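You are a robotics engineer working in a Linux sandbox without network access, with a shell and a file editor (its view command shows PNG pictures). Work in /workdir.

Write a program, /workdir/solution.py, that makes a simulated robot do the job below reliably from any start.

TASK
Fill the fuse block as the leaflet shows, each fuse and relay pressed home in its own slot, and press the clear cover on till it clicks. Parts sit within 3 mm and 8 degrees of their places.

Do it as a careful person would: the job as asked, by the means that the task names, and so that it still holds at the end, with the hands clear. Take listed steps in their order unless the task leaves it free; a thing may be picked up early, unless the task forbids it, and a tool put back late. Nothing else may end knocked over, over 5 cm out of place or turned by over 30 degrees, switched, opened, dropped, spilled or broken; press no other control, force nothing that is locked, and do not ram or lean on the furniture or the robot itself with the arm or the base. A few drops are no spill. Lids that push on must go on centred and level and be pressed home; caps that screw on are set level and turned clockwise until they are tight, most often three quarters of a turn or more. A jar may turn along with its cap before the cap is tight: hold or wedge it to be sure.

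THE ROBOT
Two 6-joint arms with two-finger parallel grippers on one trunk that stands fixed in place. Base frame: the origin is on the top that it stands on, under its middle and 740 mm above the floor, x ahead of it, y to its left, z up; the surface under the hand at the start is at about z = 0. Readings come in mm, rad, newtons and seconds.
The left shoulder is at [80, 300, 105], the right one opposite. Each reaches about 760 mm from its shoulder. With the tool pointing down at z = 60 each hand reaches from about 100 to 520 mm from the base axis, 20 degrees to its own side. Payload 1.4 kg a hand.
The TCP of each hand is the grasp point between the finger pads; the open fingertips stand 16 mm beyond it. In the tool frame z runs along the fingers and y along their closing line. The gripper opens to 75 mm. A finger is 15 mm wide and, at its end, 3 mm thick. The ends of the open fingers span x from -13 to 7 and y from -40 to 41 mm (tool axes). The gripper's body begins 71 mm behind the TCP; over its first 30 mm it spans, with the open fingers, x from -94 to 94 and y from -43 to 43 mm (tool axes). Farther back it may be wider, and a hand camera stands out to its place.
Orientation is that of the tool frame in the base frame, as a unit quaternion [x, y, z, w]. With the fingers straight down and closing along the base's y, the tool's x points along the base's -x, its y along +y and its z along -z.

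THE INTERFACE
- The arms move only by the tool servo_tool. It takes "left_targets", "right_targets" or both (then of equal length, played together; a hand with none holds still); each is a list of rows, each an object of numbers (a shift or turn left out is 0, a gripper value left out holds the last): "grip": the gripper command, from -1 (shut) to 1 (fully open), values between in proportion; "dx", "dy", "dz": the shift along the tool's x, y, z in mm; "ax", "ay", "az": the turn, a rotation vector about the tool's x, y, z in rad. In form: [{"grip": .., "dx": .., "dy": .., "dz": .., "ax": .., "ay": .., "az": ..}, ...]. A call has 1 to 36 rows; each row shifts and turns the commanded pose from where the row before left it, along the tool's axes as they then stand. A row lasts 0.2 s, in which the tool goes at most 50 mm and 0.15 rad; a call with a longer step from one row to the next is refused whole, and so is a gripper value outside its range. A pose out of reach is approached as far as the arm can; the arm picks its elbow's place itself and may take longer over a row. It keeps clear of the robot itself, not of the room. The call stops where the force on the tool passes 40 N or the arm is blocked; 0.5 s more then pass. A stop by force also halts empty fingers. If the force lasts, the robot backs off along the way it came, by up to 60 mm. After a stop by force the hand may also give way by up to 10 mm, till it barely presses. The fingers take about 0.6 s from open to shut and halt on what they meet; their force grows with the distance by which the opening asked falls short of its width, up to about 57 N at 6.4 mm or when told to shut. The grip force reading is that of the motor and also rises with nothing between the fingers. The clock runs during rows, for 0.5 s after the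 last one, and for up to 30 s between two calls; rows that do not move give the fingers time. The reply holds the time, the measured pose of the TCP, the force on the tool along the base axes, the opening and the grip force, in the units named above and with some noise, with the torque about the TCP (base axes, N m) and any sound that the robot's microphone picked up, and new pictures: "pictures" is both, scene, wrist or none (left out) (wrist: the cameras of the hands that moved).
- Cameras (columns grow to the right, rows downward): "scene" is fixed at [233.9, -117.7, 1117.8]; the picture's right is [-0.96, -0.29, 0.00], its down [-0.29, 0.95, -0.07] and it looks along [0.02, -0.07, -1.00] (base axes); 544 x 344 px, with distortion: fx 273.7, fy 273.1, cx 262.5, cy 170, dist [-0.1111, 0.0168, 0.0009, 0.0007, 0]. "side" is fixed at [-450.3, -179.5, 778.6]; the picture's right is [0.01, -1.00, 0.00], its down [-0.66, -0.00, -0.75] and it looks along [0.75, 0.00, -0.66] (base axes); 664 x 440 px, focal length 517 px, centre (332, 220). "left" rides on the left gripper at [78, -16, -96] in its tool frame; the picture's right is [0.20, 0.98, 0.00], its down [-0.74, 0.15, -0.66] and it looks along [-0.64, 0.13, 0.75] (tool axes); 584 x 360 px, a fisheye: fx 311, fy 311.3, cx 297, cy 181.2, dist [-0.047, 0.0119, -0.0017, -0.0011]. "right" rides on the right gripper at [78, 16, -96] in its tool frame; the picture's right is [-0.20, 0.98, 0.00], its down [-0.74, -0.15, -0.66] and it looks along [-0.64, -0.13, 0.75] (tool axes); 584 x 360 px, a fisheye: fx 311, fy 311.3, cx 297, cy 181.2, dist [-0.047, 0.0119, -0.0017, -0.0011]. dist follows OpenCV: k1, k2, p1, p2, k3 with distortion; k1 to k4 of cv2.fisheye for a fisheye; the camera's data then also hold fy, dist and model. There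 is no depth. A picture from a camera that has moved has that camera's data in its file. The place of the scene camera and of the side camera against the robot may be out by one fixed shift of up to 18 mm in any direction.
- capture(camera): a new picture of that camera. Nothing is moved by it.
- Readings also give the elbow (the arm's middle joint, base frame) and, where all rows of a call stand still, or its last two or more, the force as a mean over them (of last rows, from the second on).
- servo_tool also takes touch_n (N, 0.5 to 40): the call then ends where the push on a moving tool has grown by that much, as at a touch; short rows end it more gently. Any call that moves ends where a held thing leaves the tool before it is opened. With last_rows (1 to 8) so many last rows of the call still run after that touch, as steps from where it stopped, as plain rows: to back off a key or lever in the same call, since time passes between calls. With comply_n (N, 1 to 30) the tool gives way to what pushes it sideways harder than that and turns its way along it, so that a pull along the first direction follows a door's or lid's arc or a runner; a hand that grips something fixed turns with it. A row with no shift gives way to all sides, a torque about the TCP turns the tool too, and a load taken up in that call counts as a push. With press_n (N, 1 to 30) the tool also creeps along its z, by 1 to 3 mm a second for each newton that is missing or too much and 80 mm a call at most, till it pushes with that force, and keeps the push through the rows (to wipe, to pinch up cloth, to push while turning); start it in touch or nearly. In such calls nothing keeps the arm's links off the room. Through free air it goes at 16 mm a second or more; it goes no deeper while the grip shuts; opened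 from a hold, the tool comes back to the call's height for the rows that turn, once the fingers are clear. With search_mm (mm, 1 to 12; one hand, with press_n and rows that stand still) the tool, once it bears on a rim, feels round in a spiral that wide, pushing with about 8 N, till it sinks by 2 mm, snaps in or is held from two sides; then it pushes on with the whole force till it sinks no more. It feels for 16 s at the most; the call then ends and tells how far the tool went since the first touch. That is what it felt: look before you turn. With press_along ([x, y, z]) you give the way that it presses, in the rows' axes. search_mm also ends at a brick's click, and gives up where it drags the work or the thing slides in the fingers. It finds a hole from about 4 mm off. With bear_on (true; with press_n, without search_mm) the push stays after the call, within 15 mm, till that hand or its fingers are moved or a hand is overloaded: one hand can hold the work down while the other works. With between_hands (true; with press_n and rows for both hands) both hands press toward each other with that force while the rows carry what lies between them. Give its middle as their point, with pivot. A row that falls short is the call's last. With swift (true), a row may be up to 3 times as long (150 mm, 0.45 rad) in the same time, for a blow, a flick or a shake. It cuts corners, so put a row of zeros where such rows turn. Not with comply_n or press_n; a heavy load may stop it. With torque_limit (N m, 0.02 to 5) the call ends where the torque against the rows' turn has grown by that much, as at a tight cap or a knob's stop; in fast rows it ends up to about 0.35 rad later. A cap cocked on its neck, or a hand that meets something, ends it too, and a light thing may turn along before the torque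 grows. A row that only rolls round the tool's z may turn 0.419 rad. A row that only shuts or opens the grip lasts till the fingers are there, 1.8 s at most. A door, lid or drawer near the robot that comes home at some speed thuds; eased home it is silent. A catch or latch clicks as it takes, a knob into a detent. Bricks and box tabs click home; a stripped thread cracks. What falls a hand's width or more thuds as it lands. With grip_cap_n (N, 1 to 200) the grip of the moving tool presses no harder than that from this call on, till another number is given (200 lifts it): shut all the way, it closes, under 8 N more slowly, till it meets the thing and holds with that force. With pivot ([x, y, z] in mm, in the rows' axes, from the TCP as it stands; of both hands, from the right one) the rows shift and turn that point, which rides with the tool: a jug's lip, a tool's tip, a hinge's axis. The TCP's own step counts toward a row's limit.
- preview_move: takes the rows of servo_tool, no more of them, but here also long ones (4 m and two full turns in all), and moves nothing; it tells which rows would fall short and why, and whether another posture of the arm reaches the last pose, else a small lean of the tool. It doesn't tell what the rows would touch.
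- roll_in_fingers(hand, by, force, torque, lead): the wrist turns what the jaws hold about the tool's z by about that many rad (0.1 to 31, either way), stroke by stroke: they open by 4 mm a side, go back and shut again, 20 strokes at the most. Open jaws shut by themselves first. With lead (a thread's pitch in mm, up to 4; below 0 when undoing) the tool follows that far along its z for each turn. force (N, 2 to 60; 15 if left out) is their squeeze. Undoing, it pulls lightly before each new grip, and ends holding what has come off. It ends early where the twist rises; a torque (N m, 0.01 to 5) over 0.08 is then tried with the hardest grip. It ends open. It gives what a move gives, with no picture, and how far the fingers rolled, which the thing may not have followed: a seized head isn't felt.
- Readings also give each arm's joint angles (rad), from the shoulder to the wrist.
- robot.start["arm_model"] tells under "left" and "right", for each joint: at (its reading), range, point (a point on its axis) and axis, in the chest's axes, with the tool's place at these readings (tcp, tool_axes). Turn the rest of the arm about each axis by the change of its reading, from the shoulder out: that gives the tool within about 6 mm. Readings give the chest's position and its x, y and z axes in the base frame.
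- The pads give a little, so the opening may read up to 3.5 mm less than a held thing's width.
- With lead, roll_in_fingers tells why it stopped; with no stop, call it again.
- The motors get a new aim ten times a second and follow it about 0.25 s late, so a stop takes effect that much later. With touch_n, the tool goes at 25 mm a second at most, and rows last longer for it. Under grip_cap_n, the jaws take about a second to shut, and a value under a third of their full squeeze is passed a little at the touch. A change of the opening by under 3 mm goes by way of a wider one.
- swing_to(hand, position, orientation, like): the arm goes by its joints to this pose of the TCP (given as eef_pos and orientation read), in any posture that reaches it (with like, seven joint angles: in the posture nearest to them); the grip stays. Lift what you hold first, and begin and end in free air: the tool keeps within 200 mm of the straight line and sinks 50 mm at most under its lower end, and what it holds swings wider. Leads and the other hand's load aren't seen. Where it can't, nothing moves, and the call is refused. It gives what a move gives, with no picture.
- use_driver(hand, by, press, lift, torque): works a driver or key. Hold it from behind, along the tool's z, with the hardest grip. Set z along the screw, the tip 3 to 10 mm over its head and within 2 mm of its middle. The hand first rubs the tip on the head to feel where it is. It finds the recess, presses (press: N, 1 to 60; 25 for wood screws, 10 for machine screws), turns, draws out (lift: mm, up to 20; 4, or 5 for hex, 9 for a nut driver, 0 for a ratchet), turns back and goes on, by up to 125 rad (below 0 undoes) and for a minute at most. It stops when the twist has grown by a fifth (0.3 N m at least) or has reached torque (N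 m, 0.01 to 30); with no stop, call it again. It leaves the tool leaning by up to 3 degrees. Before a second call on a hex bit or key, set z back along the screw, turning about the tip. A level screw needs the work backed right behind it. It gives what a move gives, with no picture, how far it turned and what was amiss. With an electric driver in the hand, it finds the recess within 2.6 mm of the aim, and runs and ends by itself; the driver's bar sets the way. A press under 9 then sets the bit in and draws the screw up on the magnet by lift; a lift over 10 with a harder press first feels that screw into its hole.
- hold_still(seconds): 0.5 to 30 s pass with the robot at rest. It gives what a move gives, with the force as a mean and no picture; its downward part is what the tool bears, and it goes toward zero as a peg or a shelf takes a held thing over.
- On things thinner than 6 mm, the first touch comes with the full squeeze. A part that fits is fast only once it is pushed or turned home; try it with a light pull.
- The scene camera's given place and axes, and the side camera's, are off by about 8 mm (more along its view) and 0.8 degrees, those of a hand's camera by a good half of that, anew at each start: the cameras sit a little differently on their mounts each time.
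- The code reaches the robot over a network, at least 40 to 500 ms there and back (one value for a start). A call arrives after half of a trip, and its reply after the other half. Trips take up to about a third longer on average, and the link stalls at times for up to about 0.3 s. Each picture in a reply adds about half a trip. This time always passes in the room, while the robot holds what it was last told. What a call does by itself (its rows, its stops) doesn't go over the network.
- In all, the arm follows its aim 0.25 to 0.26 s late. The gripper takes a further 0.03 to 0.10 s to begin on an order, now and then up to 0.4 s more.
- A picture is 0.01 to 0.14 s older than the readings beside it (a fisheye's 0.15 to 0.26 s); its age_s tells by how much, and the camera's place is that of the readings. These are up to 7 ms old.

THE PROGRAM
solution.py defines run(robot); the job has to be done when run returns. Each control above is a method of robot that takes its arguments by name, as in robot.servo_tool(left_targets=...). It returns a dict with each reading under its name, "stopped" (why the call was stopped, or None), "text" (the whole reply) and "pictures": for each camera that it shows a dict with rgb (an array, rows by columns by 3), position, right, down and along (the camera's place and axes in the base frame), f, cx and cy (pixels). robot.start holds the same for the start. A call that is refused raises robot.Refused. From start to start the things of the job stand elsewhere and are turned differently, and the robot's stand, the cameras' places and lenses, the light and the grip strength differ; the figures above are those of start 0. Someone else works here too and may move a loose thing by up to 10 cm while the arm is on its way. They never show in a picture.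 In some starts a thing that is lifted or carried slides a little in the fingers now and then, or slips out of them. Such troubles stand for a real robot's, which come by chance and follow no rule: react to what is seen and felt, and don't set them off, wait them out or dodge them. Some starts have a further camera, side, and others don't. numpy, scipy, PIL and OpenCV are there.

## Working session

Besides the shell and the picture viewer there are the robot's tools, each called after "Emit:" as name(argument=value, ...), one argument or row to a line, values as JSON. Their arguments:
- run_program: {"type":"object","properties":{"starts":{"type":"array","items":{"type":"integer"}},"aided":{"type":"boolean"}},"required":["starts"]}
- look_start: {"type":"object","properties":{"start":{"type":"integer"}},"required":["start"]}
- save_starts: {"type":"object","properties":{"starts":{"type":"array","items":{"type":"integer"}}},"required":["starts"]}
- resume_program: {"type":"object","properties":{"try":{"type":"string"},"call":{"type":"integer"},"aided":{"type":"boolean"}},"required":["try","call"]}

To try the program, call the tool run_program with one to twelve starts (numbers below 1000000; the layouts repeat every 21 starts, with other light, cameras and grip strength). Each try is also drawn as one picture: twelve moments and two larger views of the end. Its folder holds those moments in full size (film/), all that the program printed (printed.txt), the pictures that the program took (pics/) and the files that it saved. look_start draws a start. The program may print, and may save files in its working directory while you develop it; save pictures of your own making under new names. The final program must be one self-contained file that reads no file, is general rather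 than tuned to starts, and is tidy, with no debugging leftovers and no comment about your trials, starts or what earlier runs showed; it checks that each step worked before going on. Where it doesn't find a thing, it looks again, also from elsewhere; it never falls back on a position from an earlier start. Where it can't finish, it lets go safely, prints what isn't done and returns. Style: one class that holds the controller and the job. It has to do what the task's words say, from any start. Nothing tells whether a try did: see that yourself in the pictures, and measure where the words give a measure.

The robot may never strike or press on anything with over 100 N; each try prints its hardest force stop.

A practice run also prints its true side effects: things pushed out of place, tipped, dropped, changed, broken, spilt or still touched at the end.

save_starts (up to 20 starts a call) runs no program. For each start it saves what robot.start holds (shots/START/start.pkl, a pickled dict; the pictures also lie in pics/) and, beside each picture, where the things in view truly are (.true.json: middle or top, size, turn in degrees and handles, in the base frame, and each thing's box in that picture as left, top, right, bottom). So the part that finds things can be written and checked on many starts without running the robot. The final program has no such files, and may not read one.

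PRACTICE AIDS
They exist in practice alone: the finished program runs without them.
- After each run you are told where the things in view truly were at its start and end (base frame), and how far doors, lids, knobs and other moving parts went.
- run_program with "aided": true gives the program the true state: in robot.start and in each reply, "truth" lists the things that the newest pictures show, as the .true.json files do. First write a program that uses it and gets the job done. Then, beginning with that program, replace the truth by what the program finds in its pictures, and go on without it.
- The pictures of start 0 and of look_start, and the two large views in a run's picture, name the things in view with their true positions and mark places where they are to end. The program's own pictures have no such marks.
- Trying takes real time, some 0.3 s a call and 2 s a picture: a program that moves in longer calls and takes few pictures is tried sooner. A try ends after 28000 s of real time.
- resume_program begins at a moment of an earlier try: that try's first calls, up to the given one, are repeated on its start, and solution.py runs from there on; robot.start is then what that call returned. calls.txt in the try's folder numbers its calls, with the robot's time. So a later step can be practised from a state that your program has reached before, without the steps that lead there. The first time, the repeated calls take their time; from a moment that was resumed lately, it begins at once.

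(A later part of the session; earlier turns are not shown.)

```bash
cd /workdir; cat src/c_calib.py src/d_scene.py src/e_fit.py
```

```text
    # ---- Pictures ----

    @staticmethod
    def make_view(picture):
        left, _, right = np.linalg.svd(np.stack([picture[key] for key in ("right", "down", "along")], 1))
        rgb = np.asarray(picture["rgb"], np.float32)
        return Record(rgb=rgb, grey=cv2.cvtColor(rgb, cv2.COLOR_RGB2GRAY),
                      pose=pose(picture["position"], left @ right),
                      focal=np.array([picture["f"], picture.get("fy", picture["f"])]),
                      centre=np.array([picture["cx"], picture["cy"]]),
                      dist=np.r_[picture.get("dist", ()), np.zeros(5)], fisheye=picture.get("model") == "fisheye",
                      arm=None, free=np.ones(rgb.shape[:2], np.float32), paints={})

    def look(self, arm):
        """A view from a hand's camera, taken at rest, with its true pose and the gripper masked out."""
        self.send(arm, [], still=1, pictures="wrist")
        view = self.make_view(self.reply["pictures"][arm.name])
        view.arm, view.joints, view.opening = arm, arm.joints, self.width(arm)
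        view.pose = self.camera(arm, view.joints)
        self.mask_gripper(view)
        self.balance(view, self.block)
        return view

    def mask_gripper(self, view):
        arm = view.arm
        camera = arm.mount @ nudge(arm.mount_error)
        hidden = np.zeros(view.grey.shape, np.uint8)
        pieces = [np.array([(x, side * (view.opening / 2 + y), z) for z, back, thickness in pair
                            for x in (back, FINGER_FRONT) for y in (-0.5, thickness)])
                  for side in (-1, 1) for pair in zip(FINGER_PROFILE, FINGER_PROFILE[1:])]
        pieces += [corners((-98, y, -95), (9, y + 13, -55)) for y in range(-65, 65, 13)]
        for piece in pieces:
            cv2.fillConvexPoly(hidden, cv2.convexHull(np.round(project(view, piece, camera)).astype(np.int32)), 1)
        reach = 3 if arm.calibrated else 41
        lit = cv2.circle(np.zeros_like(hidden), np.round(view.centre).astype(int), round(view.focal[0]), 1, -1)
        view.free = (lit > cv2.dilate(hidden, np.ones((reach, reach), np.uint8))).astype(np.float32)

    def viewpoint(self, arm, target, distance, axes, up=0.25):
        """The posture that shows a target from a distance, `up` rad from the picture's middle, or None."""
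        sight = axes @ arm.mount[:3, :3] @ (0, -np.sin(up), np.cos(up))
        joints = self.joints_for(arm, pose(target - distance * sight - axes @ arm.mount[:3, 3], axes), 0.06)
        if joints is None or sight[2] > -0.4:
            return None
        hand = np.vstack([self.hand_points(arm, FULL_OPENING), arm.load])
        return joints if self.room(arm, joints, self.furniture(), hand) > (12 if arm.calibrated else 35) else None

    # ---- The block, and calibrating the arms on it ----

    @staticmethod
    def draw_face():
        """The block's face as its sockets are printed, and the patches of it that can be matched."""
        points = grid(MAP_SIZE, 4 * MAP_SCALE)
        face, patches = np.full(points.shape[:2], 22, np.float32), []

        def paint(x, y, width, depth, grey):
            face[np.ix_(np.abs(points[:, 0, 1] - y) < depth / 2, np.abs(points[0, :, 0] - x) < width / 2)] = grey

        for kind, _, x, y in PLAN:
            (width, depth), slots = SOCKETS[kind]
            paint(x, y, width, depth, 60)
            for dx, dy, wide, deep in slots:
                paint(x + dx, y + dy, wide + 2.4, deep + 2.4, 130)
                paint(x + dx, y + dy, wide, deep, 19)
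            if kind == "relay":
                paint(x, y - 14.4, 22.2, 2.2, 175)
            patches.append((x, y + 1.5, width + 6, depth + 3))
        face = cv2.resize(face, None, fx=0.25, fy=0.25, interpolation=cv2.INTER_AREA)
        return cv2.GaussianBlur(face, (0, 0), 1.5), patches

    def learn_labels(self, views):
        """Adds the printed labels to the face, so that it is known with the sockets filled."""
        points = apply(self.block, grid(MAP_SIZE, MAP_SCALE))
        total, weights = self.face * 1e-9, 1e-9
        for view in views:
            pixels = project(view, points, self.block @ view.in_block)
            sight = apply(self.block, view.in_block[:3, 3]) - points
            distance = np.linalg.norm(sight, axis=-1)
            weight = (sample(view.free, pixels) > 0.999) * (sight[..., 2] / distance * (150 / distance) ** 2) ** 3
            total, weights = total + weight * sample(view.grey, pixels), weights + weight
        self.face = (total / weights).astype(np.float32)
        self.face_patches += [(x + dx, y - SOCKETS[kind][0][1] / 2 - 4.7, 15, 9)
                              for kind, _, x, y in PLAN for dx in (-7.5, 7.5)]

    def search_block(self, view, middle, reach, yaws):
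        """Score and pose of the best match of the whole block within reach of a place."""
        scale = 0.5
        points = grid(PLATE_SIZE, scale)
        template = np.zeros(points.shape[:2], np.float32)
        inside = (np.abs(points[..., :2]) < np.array(FACE_SIZE) / 2).all(-1)
        face = cv2.GaussianBlur(self.face, (0, 0), 4)
        template[inside] = sample(face, (points[inside][:, :2] + np.array(MAP_SIZE) / 2) * MAP_SCALE)
        for kind, _, x, y in PLAN:
            template[(np.abs(points[..., :2] - (x, y - SOCKETS[kind][0][1] / 2 - 5, )) < (13, 2.5)).all(-1)] = 100
        template[~inside] = 80
        template = cv2.GaussianBlur(template, (0, 0), 1)[4:-4, 13:-13]
        area = grid(np.array(template.shape[::-1]) / scale + 2 * reach, scale)
        best = (-1.0, None)
        for yaw in yaws:
            frame = pose((*middle[:2], FACE_Z), turn(Z * yaw))
            pixels = project(view, apply(frame, area))
            image, free = sample(view.grey, pixels), sample(view.free, pixels)
            level = np.percentile(image[free > 0.5], 60) if free.max() > 0.5 else 1
            image = np.where(free > 0.5, np.minimum(image, 1.3 * level), 0.5 * level).astype(np.float32)
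            score, offset = best_match(cv2.GaussianBlur(image, (0, 0), 0.7), template)
            if score > best[0]:
                best = (score, frame @ pose((*offset / scale, 0)))
        return best

    def sight_block(self, view, block, reaches, doubt):
        """Fits the camera's pose in the block's frame to the printed face; False if too little of it shows.

        doubt tells by how many mm the camera may be from where it is thought to be.
        """
        camera = thought = inverse(block) @ view.pose
        usual = doubt * np.repeat((1, 0.005), 3)
        for reach in reaches:
            points, pixels = [], []
            for x, y, width, depth in self.face_patches:
                patch = grid((width, depth), MAP_SCALE) + (x, y, 0)
                template = sample(self.face, (patch[..., :2] + np.array(MAP_SIZE) / 2) * MAP_SCALE - 0.5)
                window = grid((np.array(template.shape[::-1]) + 2 * round(reach * MAP_SCALE)) / MAP_SCALE, MAP_SCALE)
                score, offset = best_match(sample(view.grey, project(view, window + (x, y, 0), camera)), template)
                shift = np.r_[offset / MAP_SCALE, 0]
                if score > 0.7 and sample(view.free, project(view, patch[::3, ::3] + shift, camera)).min() > 0.5:
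                    points.append((x, y, 0))
                    pixels.append(project(view, shift + (x, y, 0), camera))
            if len(points) < 4 or np.linalg.svd(points - np.mean(points, 0))[1][1] < min(doubt - 5, 15):
                return False

            def misses(values):
                return np.r_[(project(view, points, thought @ nudge(values)) - pixels).ravel(), 0.2 * values / usual]

            fit = least_squares(misses, difference(thought, camera), loss="cauchy", f_scale=0.5, x_scale=usual)
            camera = thought @ nudge(fit.x)
        if np.median(np.abs(fit.fun[:-6])) > 0.3:
            return False
        view.patches = len(points)
        view.in_block, view.spread = camera, 0.2 ** 2 * np.linalg.inv(fit.jac.T @ fit.jac)
        return True

    def seen_block(self, view, block):
        """The block's pose as a view shows it, which takes up what the calibration missed; else the pose given."""
        return view.pose @ inverse(view.in_block) if self.sight_block(view, block, (5, 1.5), 1.5) else block

    def find_fingertips(self, arm):
        """The open fingertips, in the tool frame and as pixels: their edges are in all the sightings."""
        lens, camera = arm.sightings[0], arm.mount @ nudge(arm.mount_error)
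        slope = [np.linalg.norm(np.gradient(view.rgb, axis=(0, 1)), axis=(0, 3)) for view in arm.sightings]
        image = np.mean([np.sqrt(each) for each in slope], 0) ** 2
        tips = []
        for side in (-1, 1):
            mark = np.array([FINGER_FRONT, side * FULL_OPENING / 2, 16])
            pixel = project(lens, mark, camera)
            outline = np.array([(x, side * (FULL_OPENING / 2 + y), z) for z, back, thickness in FINGER_PROFILE[:4]
                                for x in (back, FINGER_FRONT) for y in (0, thickness - 1)])
            hull = cv2.convexHull(np.round((project(lens, outline, camera) - pixel + (20, 10)) * 4 - 0.5).astype(np.int32))
            template = cv2.polylines(np.zeros((160, 160), np.float32), [hull], True, 1.0, 3)
            template = cv2.GaussianBlur(cv2.resize(template, (40, 40), interpolation=cv2.INTER_AREA), (0, 0), 0.9)
            window = sample(image, pixel + (0, 10) + grid((110, 110), 1)[..., :2])
            score, offset = best_match(window, template)
            if score > 0.5:
                tips.append((mark, pixel + offset))
        return tips

    def adjust(self, arm, tips=()):
        """Fits the arm's stand, joint zeros and camera mount to its sightings; the worker also places the block."""
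        block, leads = self.block, arm is self.worker
        usual = np.r_[np.array([100, 100, 0.2]) * (1 if leads else 1e-6), np.array([0.4, 0.7, 0.7, 1.5, 1.5, 2.5]) * DEG,
                      np.full(3, 4.0), np.full(3, 0.6 * DEG), np.full(2, 1e-4 if leads else 12), 3, DEG, DEG]
        weights = []
        for view in arm.sightings:
            here = self.camera(arm, view.joints)
            play = slopes(lambda joints: difference(here, self.camera(arm, joints)), view.joints)
            play = play * DEG * np.array([0.06, 0.04, 0.04, 0.06, 0.05, 0.06])
            weights.append(np.linalg.cholesky(np.linalg.inv(view.spread + play @ play.T)).T)

        def misses(scaled):
            place, arm.offsets, arm.mount_error, arm.stand_error = np.split(scaled * usual, (3, 9, 15))
            self.block = block @ pose((*place[:2], 0), turn(Z * place[2]))
            arm.stand = pose(arm.base) @ nudge(np.r_[arm.stand_error, 0])
            result = [weight @ difference(self.camera(arm, view.joints), self.block @ view.in_block)
                      for view, weight in zip(arm.sightings, weights)]
            result += [(project(arm.sightings[0], mark, arm.mount @ nudge(arm.mount_error)) - pixel) / 0.5
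                       for mark, pixel in tips]
            return np.concatenate(result + [scaled])

        start = np.r_[np.zeros(3), arm.offsets, arm.mount_error, arm.stand_error] / usual
        fit = least_squares(misses, start, loss="soft_l1", f_scale=2.0, max_nfev=30)
        return np.sqrt(np.mean(misses(fit.x) ** 2))

    def calibration_posture(self, arm, used):
        """The posture showing the block that differs most from those used so far."""
        options = []
        outward = heading(self.block[:3, 3] - arm.base)
        for _ in range(1500):
            axes = downward(outward + self.random.uniform(-2.0, 2.0), self.random.uniform(-0.5, 0.7),
                            self.random.uniform(-0.7, 0.7))
            joints = self.viewpoint(arm, self.block[:3, 3], self.random.uniform(170, 330), axes, 0.3)
            if joints is not None and apply(inverse(self.block), self.camera(arm, joints)[:3, 3])[2] > 120:
                options.append(joints)
            if len(options) == 40:
                break
        if not options:
            raise Setback("the %s hand cannot look at the block" % arm.name)
        if not used:
            return min(options, key=lambda joints: self.camera(arm, joints)[2, 2] + abs(joints[5]) / 3)
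        return max(options, key=lambda joints: np.linalg.norm((used - joints) * (2, 2, 2, 2, 1.5, 0.8), axis=1).min())

    def calibrate(self, arm, wanted=10):
        """Looks at the block from many sides, to learn where the hand truly is for what its joints read."""
        self.set_opening(arm, FULL_OPENING)
        used = []
        for _ in range(3 * wanted):
            used.append(self.calibration_posture(arm, used))
            try:
                self.travel(arm, used[-1], still=1)
            except Setback:
                continue
            view = self.look(arm)
            yaw = heading(self.block[:, 0])
            wide = len(arm.sightings) < 2
            _, block = self.search_block(view, self.block[:3, 3], 70 if wide else 20,
                                         yaw + DEG * (np.arange(-9, 10, 1.5) if wide else np.arange(-2, 3, 2)))
            if not self.sight_block(view, block, (7, 3, 1.5), 30):
                continue
            arm.sightings.append(view)
            tips = self.find_fingertips(arm) if len(arm.sightings) >= 4 else ()
            arm.calibrated = self.adjust(arm, tips) < 2 and len(tips) == 2
            if arm.calibrated and len(arm.sightings) >= wanted:
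                return
        if not arm.calibrated:
            raise Setback("the %s hand could not be calibrated on the block" % arm.name)

    # ---- The table ----

    @staticmethod
    def balance(view, frame):
        """Adds to a view its colours as they would be with the mat at its usual green."""
        points = apply(frame, grid((900, 700), 0.1) * (1, 1, 0)) * (1, 1, 0)
        pixels = project(view, points)
        colours = sample(view.rgb, pixels)[sample(view.free, pixels) > 0.99]
        tints = np.log(colours[:, ::2] + 2) - np.log(colours[:, 1:2] + 2)
        green = (tints[:, 0] < -0.2) & (tints[:, 1] < -0.08) & (colours[:, 1] > 25)
        mat = np.median(colours[green], 0) if green.sum() > 30 else MAT
        view.colours = view.rgb * (MAT / mat).astype(np.float32)
        tint = np.log(view.colours[..., ::2] + 4) - np.log(view.colours[..., 1:2] + 4)
        view.off_mat = np.linalg.norm(tint - np.log((MAT[::2] + 4) / (MAT[1] + 4)), axis=-1).astype(np.float32)

    def find_leaflet(self, views, middle, stages):
        """The middle of the leaflet's lower edge: where white board rises from the mat.

        Each stage gives the size of the area to search, the step and the turns to try.
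        """
        images = [cv2.GaussianBlur(((view.off_mat > 0.2) * (view.colours.min(-1) > MAT[1]) * np.float32(1)
                                    - (view.off_mat < 0.15)) * view.free, (0, 0), 1) for view in views]
        slope, half = np.array([0, np.sin(LEAN), np.cos(LEAN)]), LEAFLET_SIZE[0] / 2
        row, column = np.linspace(-200, 200, 21)[:, None] * X, np.linspace(10, 130, 9)[:, None] * slope
        for size, step, yaws in stages:
            points = np.vstack([row + step * slope, column - (half - step) * X, column + (half - step) * X,
                                row - step * Y, column - (half + step) * X, column + (half + step) * X])
            signs, places, options = np.repeat((1, -1), len(points) // 2), grid(size, 1 / step).reshape(-1, 3), []
            for yaw in yaws:
                spots = apply(middle, places[:, None] + points @ turn(Z * yaw * DEG).T)
                scores = sum(sample(image, project(view, spots)) @ signs for view, image in zip(views, images))
                options.append((scores.max(), yaw, places[scores.argmax()]))
            _, yaw, place = max(options, key=lambda option: option[0])
            middle = middle @ pose(place, turn(Z * yaw * DEG))
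        return middle

    # ---- Fitting shapes to pictures ----

    @staticmethod
    def paint(view, colour):
        """How much each pixel of a balanced view has a colour, from 0 to 1."""
        if colour not in view.paints:
            hue, saturation, value = cv2.split(cv2.cvtColor(cv2.GaussianBlur(view.colours, (0, 0), 0.6), cv2.COLOR_RGB2HSV))
            if colour in HUES:
                off = np.abs((hue - HUES[colour] + 180) % 360 - 180)
                near = ramp(off, 30, 20) if colour in ("green", "blue") else ramp(off, 15, 10)
                least = {"red": 0.25, "blue": 0.25, "green": 0.35}.get(colour, 0.33)
                amount = near * ramp(saturation - 8 / (value + 1), least, least + 0.12)
            elif colour == "brass":
                amount = ramp(np.abs(hue - 45), 30, 20) * ramp(saturation, 0.2, 0.35)
            elif colour == "black":
                amount = ramp(value, 55, 35) * ramp(view.off_mat, 0.08, 0.2)
            else:
                amount = ramp(view.off_mat, 0.1, 0.24) * ramp(saturation, 0.4, 0.3) * ramp(value, 25, 45)
            view.paints[colour] = amount.astype(np.float32)
        return view.paints[colour]

    def in_sight(self, view, points):
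        """Which points are in the picture and not behind the gripper."""
        pixels = project(view, points)
        inside = ((pixels > 4) & (pixels < np.array(view.grey.shape[::-1]) - 5)).all(-1)
        if view.arm is None or not len(points):
            return inside
        eye = (view.arm.mount @ nudge(view.arm.mount_error))
        local = apply(eye @ inverse(view.pose), points)
        levels = np.r_[np.arange(17.0, -30, -1.5), np.arange(-30, -90, -5)]
        share = (levels - local[:, 2:]) / (eye[2, 3] - local[:, 2:] + 1e-9)
        x, y = (local[:, axis, None] + share * (eye[axis, 3] - local[:, axis, None]) for axis in (0, 1))
        z, back, thickness = np.array(FINGER_PROFILE[::-1]).T
        beside = np.abs(y) - view.opening / 2
        finger = (beside > -1) & (beside < np.interp(levels, z, thickness) + 1)
        blocked = (finger | (levels < -55) & (np.abs(y) < 66)) & (share > 0) & (share < 1)
        return inside & ~(blocked & (x < FINGER_FRONT + 1) & (x > np.interp(levels, z, back) - 1)).any(1)

    def outline(self, view, shape, frame, blades=True):
        """The visible points on a shape's outline: their numbers, their pixels and the way outward from these."""
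        eye = apply(inverse(frame), view.pose[:3, 3])
        facing = (shape.faces @ eye - (shape.faces * shape.points[:, None]).sum(-1)) > 0
        chosen = np.flatnonzero((facing[:, 0] != facing[:, 1]) & (shape.on_body | blades))
        chosen = chosen[~hidden_by(shape.boxes, shape.points[chosen], eye)]
        chosen = chosen[self.in_sight(view, apply(frame, shape.points[chosen]))]
        points = shape.points[chosen]
        pixels, along, out = project(view, apply(frame, [points, points + 0.1 * shape.ways[chosen],
                                                         points + 0.1 * shape.faces[chosen].sum(1)]))
        across = unit((along - pixels)[:, ::-1] * (1, -1))
        return chosen, pixels, across * np.sign(((out - pixels) * across).sum(1))[:, None]

    def find_edges(self, view, pixels, outward, reach, colour=None):
        """How far out from each pixel an edge lies, and how clear it is; with a colour, the edge of that colour."""
        steps = np.arange(-reach - 2, reach + 2.1, 0.5)
        spots = pixels[:, None] + outward[:, None] * steps[:, None]
        if colour:
            total = np.cumsum(sample(self.paint(view, colour), spots), 1)
            scores = (2 * total[:, 4:-4] - total[:, :-8] - total[:, 8:]) / 4
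        else:
            line = sample(view.colours, spots)
            scores = np.linalg.norm(line[:, 5:-3] - line[:, 3:-5], axis=-1) / 40
        steps, rows = steps[4:-4], np.arange(len(pixels))
        best = (scores * (1 - 0.4 * (steps / reach) ** 2))[:, 1:-1].argmax(1) + 1
        before, peak, after = (scores[rows, best + i] for i in (-1, 0, 1))
        fraction = np.clip((before - after) / np.minimum(2 * (before - 2 * peak + after), -1e-6), -1, 1)
        return steps[best] + 0.5 * fraction - 0.25 * bool(colour), ramp(peak, 0.12, 0.5) * (np.abs(fraction) < 1)

    def fit_shape(self, views, shape, frame, colour, prior, reaches=(6, 3, 0, 0, 0)):
        """Moves a shape until its outline lies on the edges in the views; gives its pose, its spread and the views.

        prior gives weighted misses for a pose. A reach in pixels seeks the colour's border, 0 any edge close by.
        All views but the last may shift a little, since the arm's pose is not known to the pixel.
        """
        given, count = views, len(views)
        views = [Record(**vars(view)) for view in given]
        usual = np.r_[np.full(3, 10.0), np.ones(3), np.tile((1.0, 1.0, 0.4), count - 1), 0.01, 0.01, 0.4 if count > 1 else 0.12]
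        for reach in reaches:
            rows, misses, weights = [], [], []
            for index, view in enumerate(views):
                chosen, pixels, outward = self.outline(view, shape, frame, blades=not reach)
                if not len(chosen):
                    continue
                miss, clear = self.find_edges(view, pixels, outward, reach or 2, colour if reach else None)
                points = shape.points[chosen]
                moved = project(view, apply(frame, points + 0.01 * np.eye(3)[:, None])) - pixels
                shift = (moved * outward).sum(-1).T / 0.01
                own = np.kron(np.arange(count) == index, np.c_[outward, np.ones(len(chosen))])
                rows.append(np.hstack([shift, np.cross(points, shift), own]))
                misses.append(miss)
                weights.append(clear * np.where(shape.on_body[chosen], 1, 0.5))
            if not rows:
                return frame, np.diag(usual[:6] ** 2), views
            rows, misses, weights = np.vstack(rows), np.concatenate(misses), np.concatenate(weights)
            pull = slopes(lambda values: prior(frame @ nudge(values)), np.zeros(6))
            known = np.diag(usual ** -2)
            known[:6, :6] += pull.T @ pull
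            shifts = np.ravel([(*(view.centre - first.centre), 0) for view, first in zip(views, given)])
            back = np.r_[pull.T @ prior(frame), shifts / usual[6:] ** 2]
            step, scale = np.zeros(len(usual)), 0.3 + 0.25 * reach
            for widening in (4, 2, 1, 1):
                trust = weights / (1 + ((misses - rows @ step) / (scale * widening)) ** 2) / (2 * scale) ** 2
                information = known + rows.T @ (rows * trust[:, None])
                step = np.linalg.solve(information, rows.T @ (trust * misses) - back)
            frame = frame @ nudge(step)
            for view, shift in zip(views, step[6:].reshape(-1, 3)):
                view.centre = view.centre + shift[:2]
        return frame, np.linalg.inv(information)[:6, :6], views

    def agreement(self, views, shape, frame):
        """The shares of the body's outline and of the blades' outline that lie on edges in the views."""
        scores, on_body = [np.zeros(0)], [np.zeros(0, bool)]
        for view in views:
            chosen, pixels, outward = self.outline(view, shape, frame)
            if len(chosen):
                miss, clear = self.find_edges(view, pixels, outward, 2)
                scores.append(clear * ramp(np.abs(miss), 1.5, 0.5))
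                on_body.append(shape.on_body[chosen])
        scores, on_body = np.concatenate(scores), np.concatenate(on_body)
        return tuple((scores[chosen].sum() + 0.6) / (chosen.sum() + 3) for chosen in (on_body, ~on_body))
```

```bash
cd /workdir; cat src/f_find.py src/f_parts.py
```

```text
    # ---- Looking for the things on the table ----

    def screens(self):
        """The frames and boxes that hide what lies behind them."""
        posts = [box((80, 80, 1200))] + [box((80, 80, 160), arm.base * (1, 1, 0)) for arm in self.arms]
        return [(self.block, [box((*BODY_SIZE, FACE_Z - 1), -FACE_Z * Z)]), (pose(), posts),
                (self.leaflet @ pose(axes=turn(-X * LEAN)), [box((LEAFLET_SIZE[0], 4, LEAFLET_SIZE[1]), 2 * Y)])]

    def shows(self, view, points):
        """How well a view shows points, from 0 where they are hidden or far to 1."""
        sight = view.pose[:3, 3] - points
        distance = np.linalg.norm(sight, axis=1)
        worth = sample(view.free, project(view, points)) * ramp(distance, 750, 280) * ramp(sight[:, 2] / distance, 0.25, 0.7)
        for frame, boxes in self.screens():
            chosen, local = np.flatnonzero(worth), inverse(frame)
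            worth[chosen] *= ~hidden_by(np.array(boxes), apply(local, points[chosen]), apply(local, view.pose[:3, 3]))
        return worth

    def look_at(self, arm, targets, distances, merit):
        """Takes the view with the most merit among those that the arm can take of the targets, or None."""
        options, trial = [], Record(**vars(arm.sightings[0]))
        self.set_opening(arm, FULL_OPENING)
        for attempt in range(1500):
            target = targets[self.random.integers(len(targets))]
            yaw = heading(target - arm.base) + self.random.uniform(-2.0, 2.0)
            axes = downward(yaw, self.random.uniform(-0.7, 0.7), self.random.uniform(-0.6, 0.6))
            joints = self.viewpoint(arm, target, self.random.uniform(*distances) + attempt / 10, axes, self.random.uniform(0.1, 0.35))
            if joints is not None:
                trial.pose = self.camera(arm, joints)
                options.append((merit(trial) / (1 + 0.15 * np.abs(joints - arm.command).max()), joints))
            if len(options) == 60:
                break
        for worth, joints in sorted(options, key=lambda option: -option[0])[:3]:
            try:
                if worth > 0:
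                    self.travel(arm, joints, still=1)
                    return self.look(arm)
            except Setback:
                continue
        return None

    def scan(self, views, points, most):
        """Adds views until the points have been shown well twice, as far as they can be."""
        lack = np.maximum(1.4 - sum(self.shows(view, points) for view in views), 0) * np.ones(len(points))
        for _ in range(most):
            if lack.sum() < 0.03 * len(points):
                break
            view = self.look_at(self.worker, points[lack > 0], (250, 450),
                                lambda trial: np.minimum(self.shows(trial, points), lack).sum() - 0.015 * len(points))
            if view is None:
                break
            views.append(view)
            lack = np.maximum(lack - self.shows(view, points), 0)
            self.trace('scan', lack.sum() / len(points))

    def table_points(self):
        """Points over the part of the table where loose things can lie."""
        points = apply(self.block, grid(SEARCH_SIZE, 1 / 35).reshape(-1, 3)) * (1, 1, 0) + 12 * Z
        behind = apply(inverse(self.leaflet), points)
        points = points[(np.abs(behind[:, 0]) > LEAFLET_SIZE[0] / 2) | (behind[:, 1] < 0)]
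        solids = [solid(frame, *each) for frame, boxes in self.screens() for each in boxes]
        return points[(distance_to_solids(points, solids) > 5) & (points[:, 0] > -30)]

    def unexplained(self, view, colour):
        """The pixels of a view where nothing that is known already could show a colour."""
        things = self.screens()[-1:] + [(part.frame, part.shape.boxes + ((-1.5,) * 3, (1.5,) * 3))
                                        for part in self.parts + [self.cover] if part and part.sure]
        if colour not in HUES:
            things += self.screens() + [(frame, [each + ((-2, -2, 0), (2, 2, 1))]) for frame, each in self.fixtures()]
            things += [(pose(), [box((76, 206, 8), arm.base * (1, 1, 0)) for arm in self.arms] + [box((110, 110, 60))]),
                       (self.frames(view.arm, view.joints)[1], [box((110, 110, 340), -40 * Z)]),
                       (self.leaflet, [box((LEAFLET_SIZE[0], 180, 6), 90 * Y)])]
        size, eye = np.array(view.grey.shape[::-1]), view.pose[:3, 3]
        ways = rays(view, grid(size, 1 / 3)[..., :2] + (size - 1) / 2)
        covered = np.zeros(ways.shape[:2], np.float32)
        for frame, boxes in things:
            local, boxes = inverse(frame), np.array(boxes)
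            sight, reach = apply(frame, boxes.mean((0, 1))) - eye, np.linalg.norm(np.ptp(boxes, axis=(0, 1)))
            near = np.linalg.norm(np.cross(ways, sight), axis=-1) < reach
            covered[near] += hidden_by(boxes, apply(local, eye + 1500 * ways[near]), apply(local, eye))
        return view.free * (cv2.resize(covered, size) < 0.1)

    def evidence(self, views, colour, heights):
        """For each height, a map of the bench: how well the views agree that a colour is there."""
        points = apply(self.block, grid(BENCH_SIZE, 1 / CELL)) * (1, 1, 0)
        totals = np.zeros((2, len(heights), points[..., 0].size), np.float32)
        for view in views:
            unexplained, paint = self.unexplained(view, colour), self.paint(view, colour)
            images = unexplained * (cv2.dilate(paint, None) if colour in HUES else paint), unexplained
            for level, height in enumerate(heights):
                if height not in view.maps:
                    raised = points.reshape(-1, 3) + height * Z
                    weight = self.shows(view, raised).astype(np.float32)
                    chosen = np.flatnonzero(weight)
                    view.maps[height] = chosen, weight[chosen], project(view, raised[chosen]).astype(np.float32)
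                chosen, weight, pixels = view.maps[height]
                for total, image in zip(totals, images):
                    total[level, chosen] += weight * sample(image, pixels)
        return (totals[0] / (totals[1] + 0.15)).reshape(len(heights), *points.shape[:2])

    def find_patches(self, evidence, size, gap, count, least):
        """The scores and level poses of the best rectangles in a map that are clear a gap away from their rim."""
        points = grid((2 * CELL * int(max(size) * 0.72 / CELL + gap / CELL + 6) + CELL,) * 2, 1 / CELL)
        yaws = np.arange(0, np.pi, 6 / max(size)) if size[0] != size[1] else [0]
        scores = []
        for yaw in yaws:
            beyond = (np.abs(points @ turn(Z * yaw))[..., :2] - np.array(size) / 2).max(-1)
            inside, ring = ramp(beyond, CELL / 2, -CELL / 2), (beyond > gap) & (beyond < gap + 12)
            scores.append(cv2.filter2D(evidence, -1, inside / inside.sum() - ring / ring.sum()))
        best, scores, found = np.argmax(scores, 0), np.max(scores, 0), []
        places = grid(BENCH_SIZE, 1 / CELL) - FACE_Z * Z
        while len(found) < count and scores.max() > least:
            at = np.unravel_index(scores.argmax(), scores.shape)
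            found.append((scores[at], self.block @ pose(places[at], turn(Z * yaws[best[at]]))))
            scores[np.linalg.norm(places - places[at], axis=-1) < max(size) + 8] = 0
        return found

    def best_views(self, views, points, count):
        """The views that show points best, from different sides."""
        middle, chosen = np.mean(points, 0), []
        sights = np.array([view.pose[:3, 3] - middle for view in views]).reshape(-1, 3)
        worth = np.array([self.shows(view, points).mean() ** 2 for view in views]) / np.linalg.norm(sights, axis=1) ** 2
        while len(chosen) < count and worth.max(initial=0) > 1e-7:
            chosen.append(views[worth.argmax()])
            worth *= np.minimum(np.linalg.norm(unit(sights) - unit(sights[worth.argmax()]), axis=1) / 0.6, 1) ** 2
        return chosen[::-1]

    def fit_level(self, views, shape, frame, colour, reaches):
        """Fits a shape that stands level on the table to views."""
        def prior(new):
            return np.r_[new[2, :2] / 0.004, (new[2, 3] - frame[2, 3]) / 0.5]

        return self.fit_shape(views, shape, frame, colour, prior, reaches)[0]

    def find_furnishings(self, views):
        """Finds the leaflet, the cover and the holders."""
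        self.leaflet = self.find_leaflet(views, self.leaflet, [((160, 130), 8, range(-8, 9, 2)), ((24, 24), 3, np.arange(-2, 2.1, 0.5))])
        self.cover, self.holders = None, []
        for _, frame in self.find_patches(self.evidence(views, "black", [LID[2] + 12])[0], BODIES["cover"][:2], 8, 1, 0.4):
            self.cover = self.make_part("cover", "black", shifted(frame, LID[2] * Z))
            self.cover.frame = self.fit_level(self.best_views(views, frame[None, :3, 3] + 70 * Z, 2), self.cover.shape,
                                              self.cover.frame, "black", (8, 5, 3, 0, 0))
            self.cover.sure = True
        pale = self.evidence(views, "grey", [HOLDERS[0][2]])[0]
        for size in HOLDERS:
            for _, frame in self.find_patches(pale, size[:2], 2, 1, 0.55):
                shape = make_shape([box(size)], 6)
                frame = self.fit_level(self.best_views(views, apply(frame, shape.corners[1::2]), 3), shape, frame, "grey", (8, 5, 3, 0, 0))
                self.holders.append(Record(frame=frame, shape=shape))
                local = apply(inverse(frame) @ self.block, grid(BENCH_SIZE, 1 / CELL))[..., :2]
                pale[(np.abs(local) < np.array(size[:2]) / 2 + 6).all(-1)] = 0

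    @staticmethod
    def make_part(kind, colour, frame):
        return Record(kind=kind, colour=colour, shape=SHAPES[kind], frame=frame, sure=False, flat=True, home=False, carried=False, views=[])


    # ---- Finding how a part lies ----

    @staticmethod
    def middle(part):
        return apply(part.frame, part.shape.middle)

    def clues(self, view, part):
        """Two images of a view: +1 where it shows a part's colour and -1 where it does not, and its edges."""
        scale = view.focal[0] / np.linalg.norm(view.pose[:3, 3] - self.middle(part))
        brush = cv2.getStructuringElement(cv2.MORPH_ELLIPSE, (2 * round(2.2 * scale) + 1,) * 2)
        paint = self.paint(view, part.colour)
        foreign = np.maximum(ramp(view.off_mat, 0.28, 0.14), 0.2) if part.colour in HUES else 1
        signed = cv2.morphologyEx(paint - (1 - paint) * foreign, cv2.MORPH_CLOSE, brush) * self.unexplained(view, part.colour)
        slope = np.linalg.norm(np.gradient(cv2.GaussianBlur(view.colours, (0, 0), 0.7), axis=(0, 1)), axis=(0, 3))
        return [cv2.GaussianBlur(image, (0, 0), scale * part.shape.size[0] / 30) for image in (signed, ramp(slope, 3, 10) * view.free)]

    @staticmethod
    def coverage(views, clues, size, axes, middles):
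        """For many poses of a box: the means of the colour clues over its faces and of the edge clues on their rims."""
        face = np.vstack([grid((1, 1), 5).reshape(-1, 3), RIM]) + Z / 2
        colour, edges, area, count = 0, 0, 1e-3, 1e-3
        for view, (signed, slope) in zip(views, clues):
            facing = unit(view.pose[:3, 3] - middles[0]) @ axes
            for axis in range(3):
                points = np.sign(facing[:, axis, None, None]) * (np.roll(face, axis + 1, 1) * size) @ axes.transpose(0, 2, 1)
                pixels, share = project(view, middles[:, None] + points), np.abs(facing[:, axis]) * size.min() / size[axis]
                colour, area = colour + share * sample(signed, pixels[:, :-len(RIM)]).mean(1), area + share
                edges, count = edges + np.sqrt(share) * sample(slope, pixels[:, -len(RIM):]).mean(1), count + np.sqrt(share)
        return colour / len(views), edges / count, colour / area

    def search_body(self, views, clues, shape, middle, doubt, flat):
        """The pose in which a body fits the clues best, found by narrowing down random trials."""
        axes = np.resize(ORIENTATIONS[:FLAT_COUNT] if flat else ORIENTATIONS, (len(ORIENTATIONS), 3, 3))
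        middles = middle + self.random.normal(0, doubt, (len(axes), 3)) * (1, 1, 1.4)
        for spread in (0.5, 0.35, 0.25, 0.15, 0.08, 0):
            colour, edges, _ = self.coverage(views, clues, shape.size, axes, middles)
            best = np.argsort(-colour - (1.5 if np.ptp(shape.size) < 2 else 0.3) * edges)[:60].repeat(8)
            twists = self.random.normal(0, 0.35 * spread, (len(best), 3)) * (Z if flat else 1)
            axes = Rotation.from_rotvec(twists).as_matrix() @ axes[best]
            middles = middles[best] + self.random.normal(0, doubt * spread, (len(best), 3))
        return pose(middles[0] - axes[0] @ shape.middle, axes[0])

    def fill(self, views, clues, part):
        """How much of a part's silhouette has its colour, up to 1."""
        return self.coverage(views, clues, part.shape.size, part.frame[None, :3, :3], self.middle(part)[None])[2][0]

    def height_above_support(self, part, frame):
        """How far a part that lies flat is above the nearest level on which it could rest, or stand in a slot."""
        lowest, middle = self.lowest(frame, part.shape.corners), apply(frame, part.shape.middle)
        gaps = [lowest]
        for place, (low, high) in self.fixtures():
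            local, top = apply(inverse(place), middle), place[2, 3] + high[2]
            if (local > low - 3)[:2].all() and (local < high + 3)[:2].all():
                slotted = frame[2, 2] > 0.9 and min(abs(top - FACE_Z), abs(top - HOLDERS[0][2])) < 1
                gaps.append(lowest - np.clip(lowest, top - slotted * BLADE_LENGTHS[part.kind], top))
        return min(gaps, key=abs)

    def oddness(self, part, frame, flat):
        """How unlikely it is that a part rests in a pose: one that is not flat must lean on something."""
        if flat:
            return 0.3 * ramp(abs(self.height_above_support(part, frame)), 1.5, 5) + 0.05 * (frame[2, 2] < -0.9)
        points = apply(frame, part.shape.points)
        others = [(other.frame, other.shape.boxes[0]) for other in self.parts if other is not part]
        gap = distance_to_solids(points, [solid(place, *each) for place, each in self.fixtures() + others]).min()
        return 0.15 + 0.3 * ramp(-points[:, 2].min(), 1.5, 5) + 0.3 * ramp(abs(gap), 3, 6)

    def blades_seen(self, views, part, frame):
        """How well the views show blades where a pose would have them, from -1 to 1; 0 if they would be hidden."""
        shape, total, count = part.shape, 0, 0
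        inner = np.vstack([np.linspace(low + (high - low) * 0.3, high - (high - low) * 0.3, 4) for low, high in shape.boxes[1:]])
        for view in views:
            points = inner[~hidden_by(shape.boxes[:1], inner, apply(inverse(frame), view.pose[:3, 3]))]
            paint = self.paint(view, "brass" if part.kind == "relay" else "grey")
            total += (2 * sample(paint, project(view, apply(frame, points))) - 1).sum()
            count += len(points)
        return total / (count + len(inner) / 2)

    def numerals_seen(self, views, part, frame):
        """How well the views show numerals on a fuse's top and none between its blades, from -1 to 1."""
        size, total = part.shape.size, 0
        for view in views if part.colour in HUES else ():
            facing = unit(view.pose[:3, 3] - frame[:3, 3]) @ frame[:3, 2]
            points = grid((2, 2), 2) * size[1] / 5 + (facing > 0) * size[2] * Z
            total += ramp(abs(facing), 0.3, 0.7) * np.sign(facing) * (1 - 2 * sample(self.paint(view, part.colour), project(view, apply(frame, points))).mean())
        return total / len(views)

    def read_relay(self, views, part):
        """Reads a relay's colour from the face that is up, and turns its frame so that the stripe is on the near side."""
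        up = np.abs(part.frame[2, :3]).argmax()
        face = part.shape.middle + np.roll(grid((16, 16), 0.5).reshape(-1, 3) + 14 * Z * np.sign(part.frame[2, up]), up + 1, 1)

        def brightness(points):
            return np.median([np.median(sample(view.colours, project(view, points))) for view in views])

        part.colour = "white" if brightness(apply(part.frame, face)) > 165 else "grey"
        if part.frame[2, 2] > 0.6:
            frames = [part.frame @ pose(axes=turn(Z * quarter * np.pi / 2)) for quarter in range(4)]
            greys = np.array([brightness(apply(frame, STRIPE)) for frame in frames])
            part.frame = frames[greys.argmin()]
            return greys.min() < 0.6 * np.sort(greys)[1]
        return True

    def resolve(self, part, views):
        """Finds a part's pose from views of its rough place, and how well it is filled; it is sure if one pose fits best."""
        part.sure, shape, body = False, part.shape, BARE_BODIES[part.kind]
        clues, options = [self.clues(view, part) for view in views], []
        start = part.frame
        for doubt, flat in ((6, True), (2, True), (6, False), (2, False)):
            middle = apply(start if doubt < 3 else part.frame, shape.middle)
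            start = self.search_body(views, clues, body, middle, doubt, flat)
            found, _, moved = self.fit_shape(views, body, start, part.colour, self.leaning_prior(body, start, flat, 3), (2, 0, 0, 0))
            for axes in CUBE_TURNS if part.kind == "relay" else FLIPS:
                frame = turned(found, axes, shape.middle)
                edges, blade_edges = self.agreement(moved, shape, frame)
                blades = self.blades_seen(moved, part, frame)
                numerals = self.numerals_seen(moved, part, frame)
                score = edges + 0.15 * blades + 0.3 * blade_edges + 0.15 * numerals - self.oddness(part, frame, flat)
                options.append((score, frame, flat, edges, blades, blade_edges, numerals))
        options.sort(key=lambda option: -option[0])
        score, frame, part.flat = options[0][:3]
        rival = max(option[0] for option in options if option[1][:3, 2] @ frame[:3, 2] < 0.7)
        gap = self.height_above_support(part, frame) if part.flat else self.lowest(frame, shape.corners)
        snaps = abs(gap) < 3.5 if part.flat else gap < 0
        frame = shifted(frame, -gap * snaps * Z)
        part.frame, _, moved = self.fit_shape(views, shape, frame, part.colour,
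                                              self.leaning_prior(shape, frame, part.flat, 0.2 if snaps and gap else 3), (3, 0, 0, 0))
        fill = self.fill(moved, clues, part)
        legible = part.kind != "relay" or self.read_relay(moved, part)
        part.sure = legible and score > 0.5 and score - rival > 0.1 and fill > 0.3
        self.trace('resolve', part.kind, part.colour, part.flat, np.array([score, rival, fill, gap, *options[0][3:]]), part.sure)
        return fill

    @staticmethod
    def leaning_prior(shape, frame, flat, doubt):
        """Weighted misses that keep a shape near its height, and level if it is flat."""
        def prior(new):
            rise = apply(new, shape.middle)[2] - apply(frame, shape.middle)[2]
            return np.r_[(new[2, :3] - frame[2, :3]) / (0.004 if flat else 0.15), rise / doubt]

        return prior

    def insight(self, view, part, others):
        """How much a view tells about a part, beyond what other views do."""
        middle = self.middle(part)
        points = middle + corners(*box(part.shape.size[0] * np.array([0.6, 0.6, 0.1])))
        sight, clear = view.pose[:3, 3] - middle, self.shows(view, points)
        things = [(frame, each[None]) for frame, each in self.fixtures()]
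        things += [(other.frame, other.shape.boxes) for other in self.parts + [self.cover] if other and other is not part]
        for frame, boxes in things if clear.any() else ():
            clear *= ~hidden_by(boxes, apply(inverse(frame), points), apply(inverse(frame), view.pose[:3, 3]))
        apart = min([np.linalg.norm(unit(sight) - unit(other.pose[:3, 3] - middle)) / 0.8 for other in others] + [1])
        return clear.mean() ** 2 * apart * ramp(unit(sight)[2], 1.15, 0.88) * min(200 / np.linalg.norm(sight), 1.2) ** 2

    def examine(self, part, views, arm, most):
        """Looks at a part from several sides until its pose is sure; False if it is not there."""
        misses = 0
        for left in range(most, -1, -1):
            chosen, worths = [], []
            for _ in range(3):
                insights = [self.insight(view, part, chosen) for view in views]
                if max(insights, default=0) > 0.03:
                    chosen.append(views[np.argmax(insights)])
                    worths.append(max(insights))
            self.trace('worths', np.array(worths))
            if len(chosen) > 1 and (worths[1] > 0.45 or left <= most - 2):
                before = part.frame
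                if self.resolve(part, chosen[::-1]) < 0.15:
                    part.frame, misses = before, misses + (worths[0] > 0.3)
                part.sure &= worths[1] > 0.2
                if part.sure or misses == 2:
                    return part.sure
            good = [view for view, worth in zip(chosen, worths) if worth > 0.45]
            view = left and self.look_at(arm, [self.middle(part)], (140, 200), lambda trial: self.insight(trial, part, good))
            if not view:
                return not misses
            views.append(view)

    def likely_places(self, maps, heights, size):
        """The places at which maps for several heights show a patch as of a body, the clearest first."""
        inside = (np.abs(grid(BENCH_SIZE, 1 / CELL)[..., :2]) < np.array(SEARCH_SIZE) / 2 + 30).all(-1)
        side = min(size[1] + 2, 22)
        peaks = [(score * (1 - height / 300), frame[:3, 3] + height * Z) for height, level in zip(heights, maps)
                 for score, frame in self.find_patches(level * inside, (side, side), 14, 6, 0.22)]
        places = []
        for score, place in sorted(peaks, key=lambda peak: -peak[0]):
            if all(np.linalg.norm((place - other)[:2]) > size[0] for other in places):
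                places.append(place)
                self.trace('peak', round(score, 2), apply(inverse(self.block), place))
        return places[:6]

    def missing(self, kind, colour):
        """How many parts of a kind are not known for sure; fuses are also told apart by colour."""
        def count(pairs):
            return sum(pair[0] == kind and (kind == "relay" or pair[1] == colour) for pair in pairs)

        return count(PLAN) - count((part.kind, part.colour) for part in self.parts if part.sure)

    def find_parts(self, views):
        """Finds the parts that are not known for sure, and how they lie."""
        self.parts = [part for part in self.parts if part.sure]
        heights = (4, 13, 24, 50)
        for kind, colour in dict.fromkeys((kind, colour if colour in HUES else "grey") for kind, colour, _, _ in PLAN[::-1]):
            if self.missing(kind, colour) <= 0:
                continue
            for place in self.likely_places(self.evidence(views, colour, heights), heights, BODIES[kind]):
                part = self.make_part(kind, colour, pose(place - SHAPES[kind].middle))
                if self.missing(kind, colour) > 0 and self.is_new(part, 0.6) and self.examine(part, views, self.worker, 4):
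                    self.parts = [other for other in self.parts if other.sure or not self.same_place(part, other, 0.6)]
                    self.parts += [part] * self.is_new(part, 0.35)

    def same_place(self, part, other, share):
        return part.kind == other.kind and np.linalg.norm(self.middle(part) - self.middle(other)) < share * part.shape.size[0]

    def is_new(self, part, share):
        return not any(self.same_place(part, other, share) for other in self.parts if other.sure)

    def survey(self, views):
        """Looks over the table, adding to the views given, and finds all that is loose on it."""
        self.scan(views, self.table_points(), 16)
        self.find_furnishings(views)
        self.find_parts(views)
```

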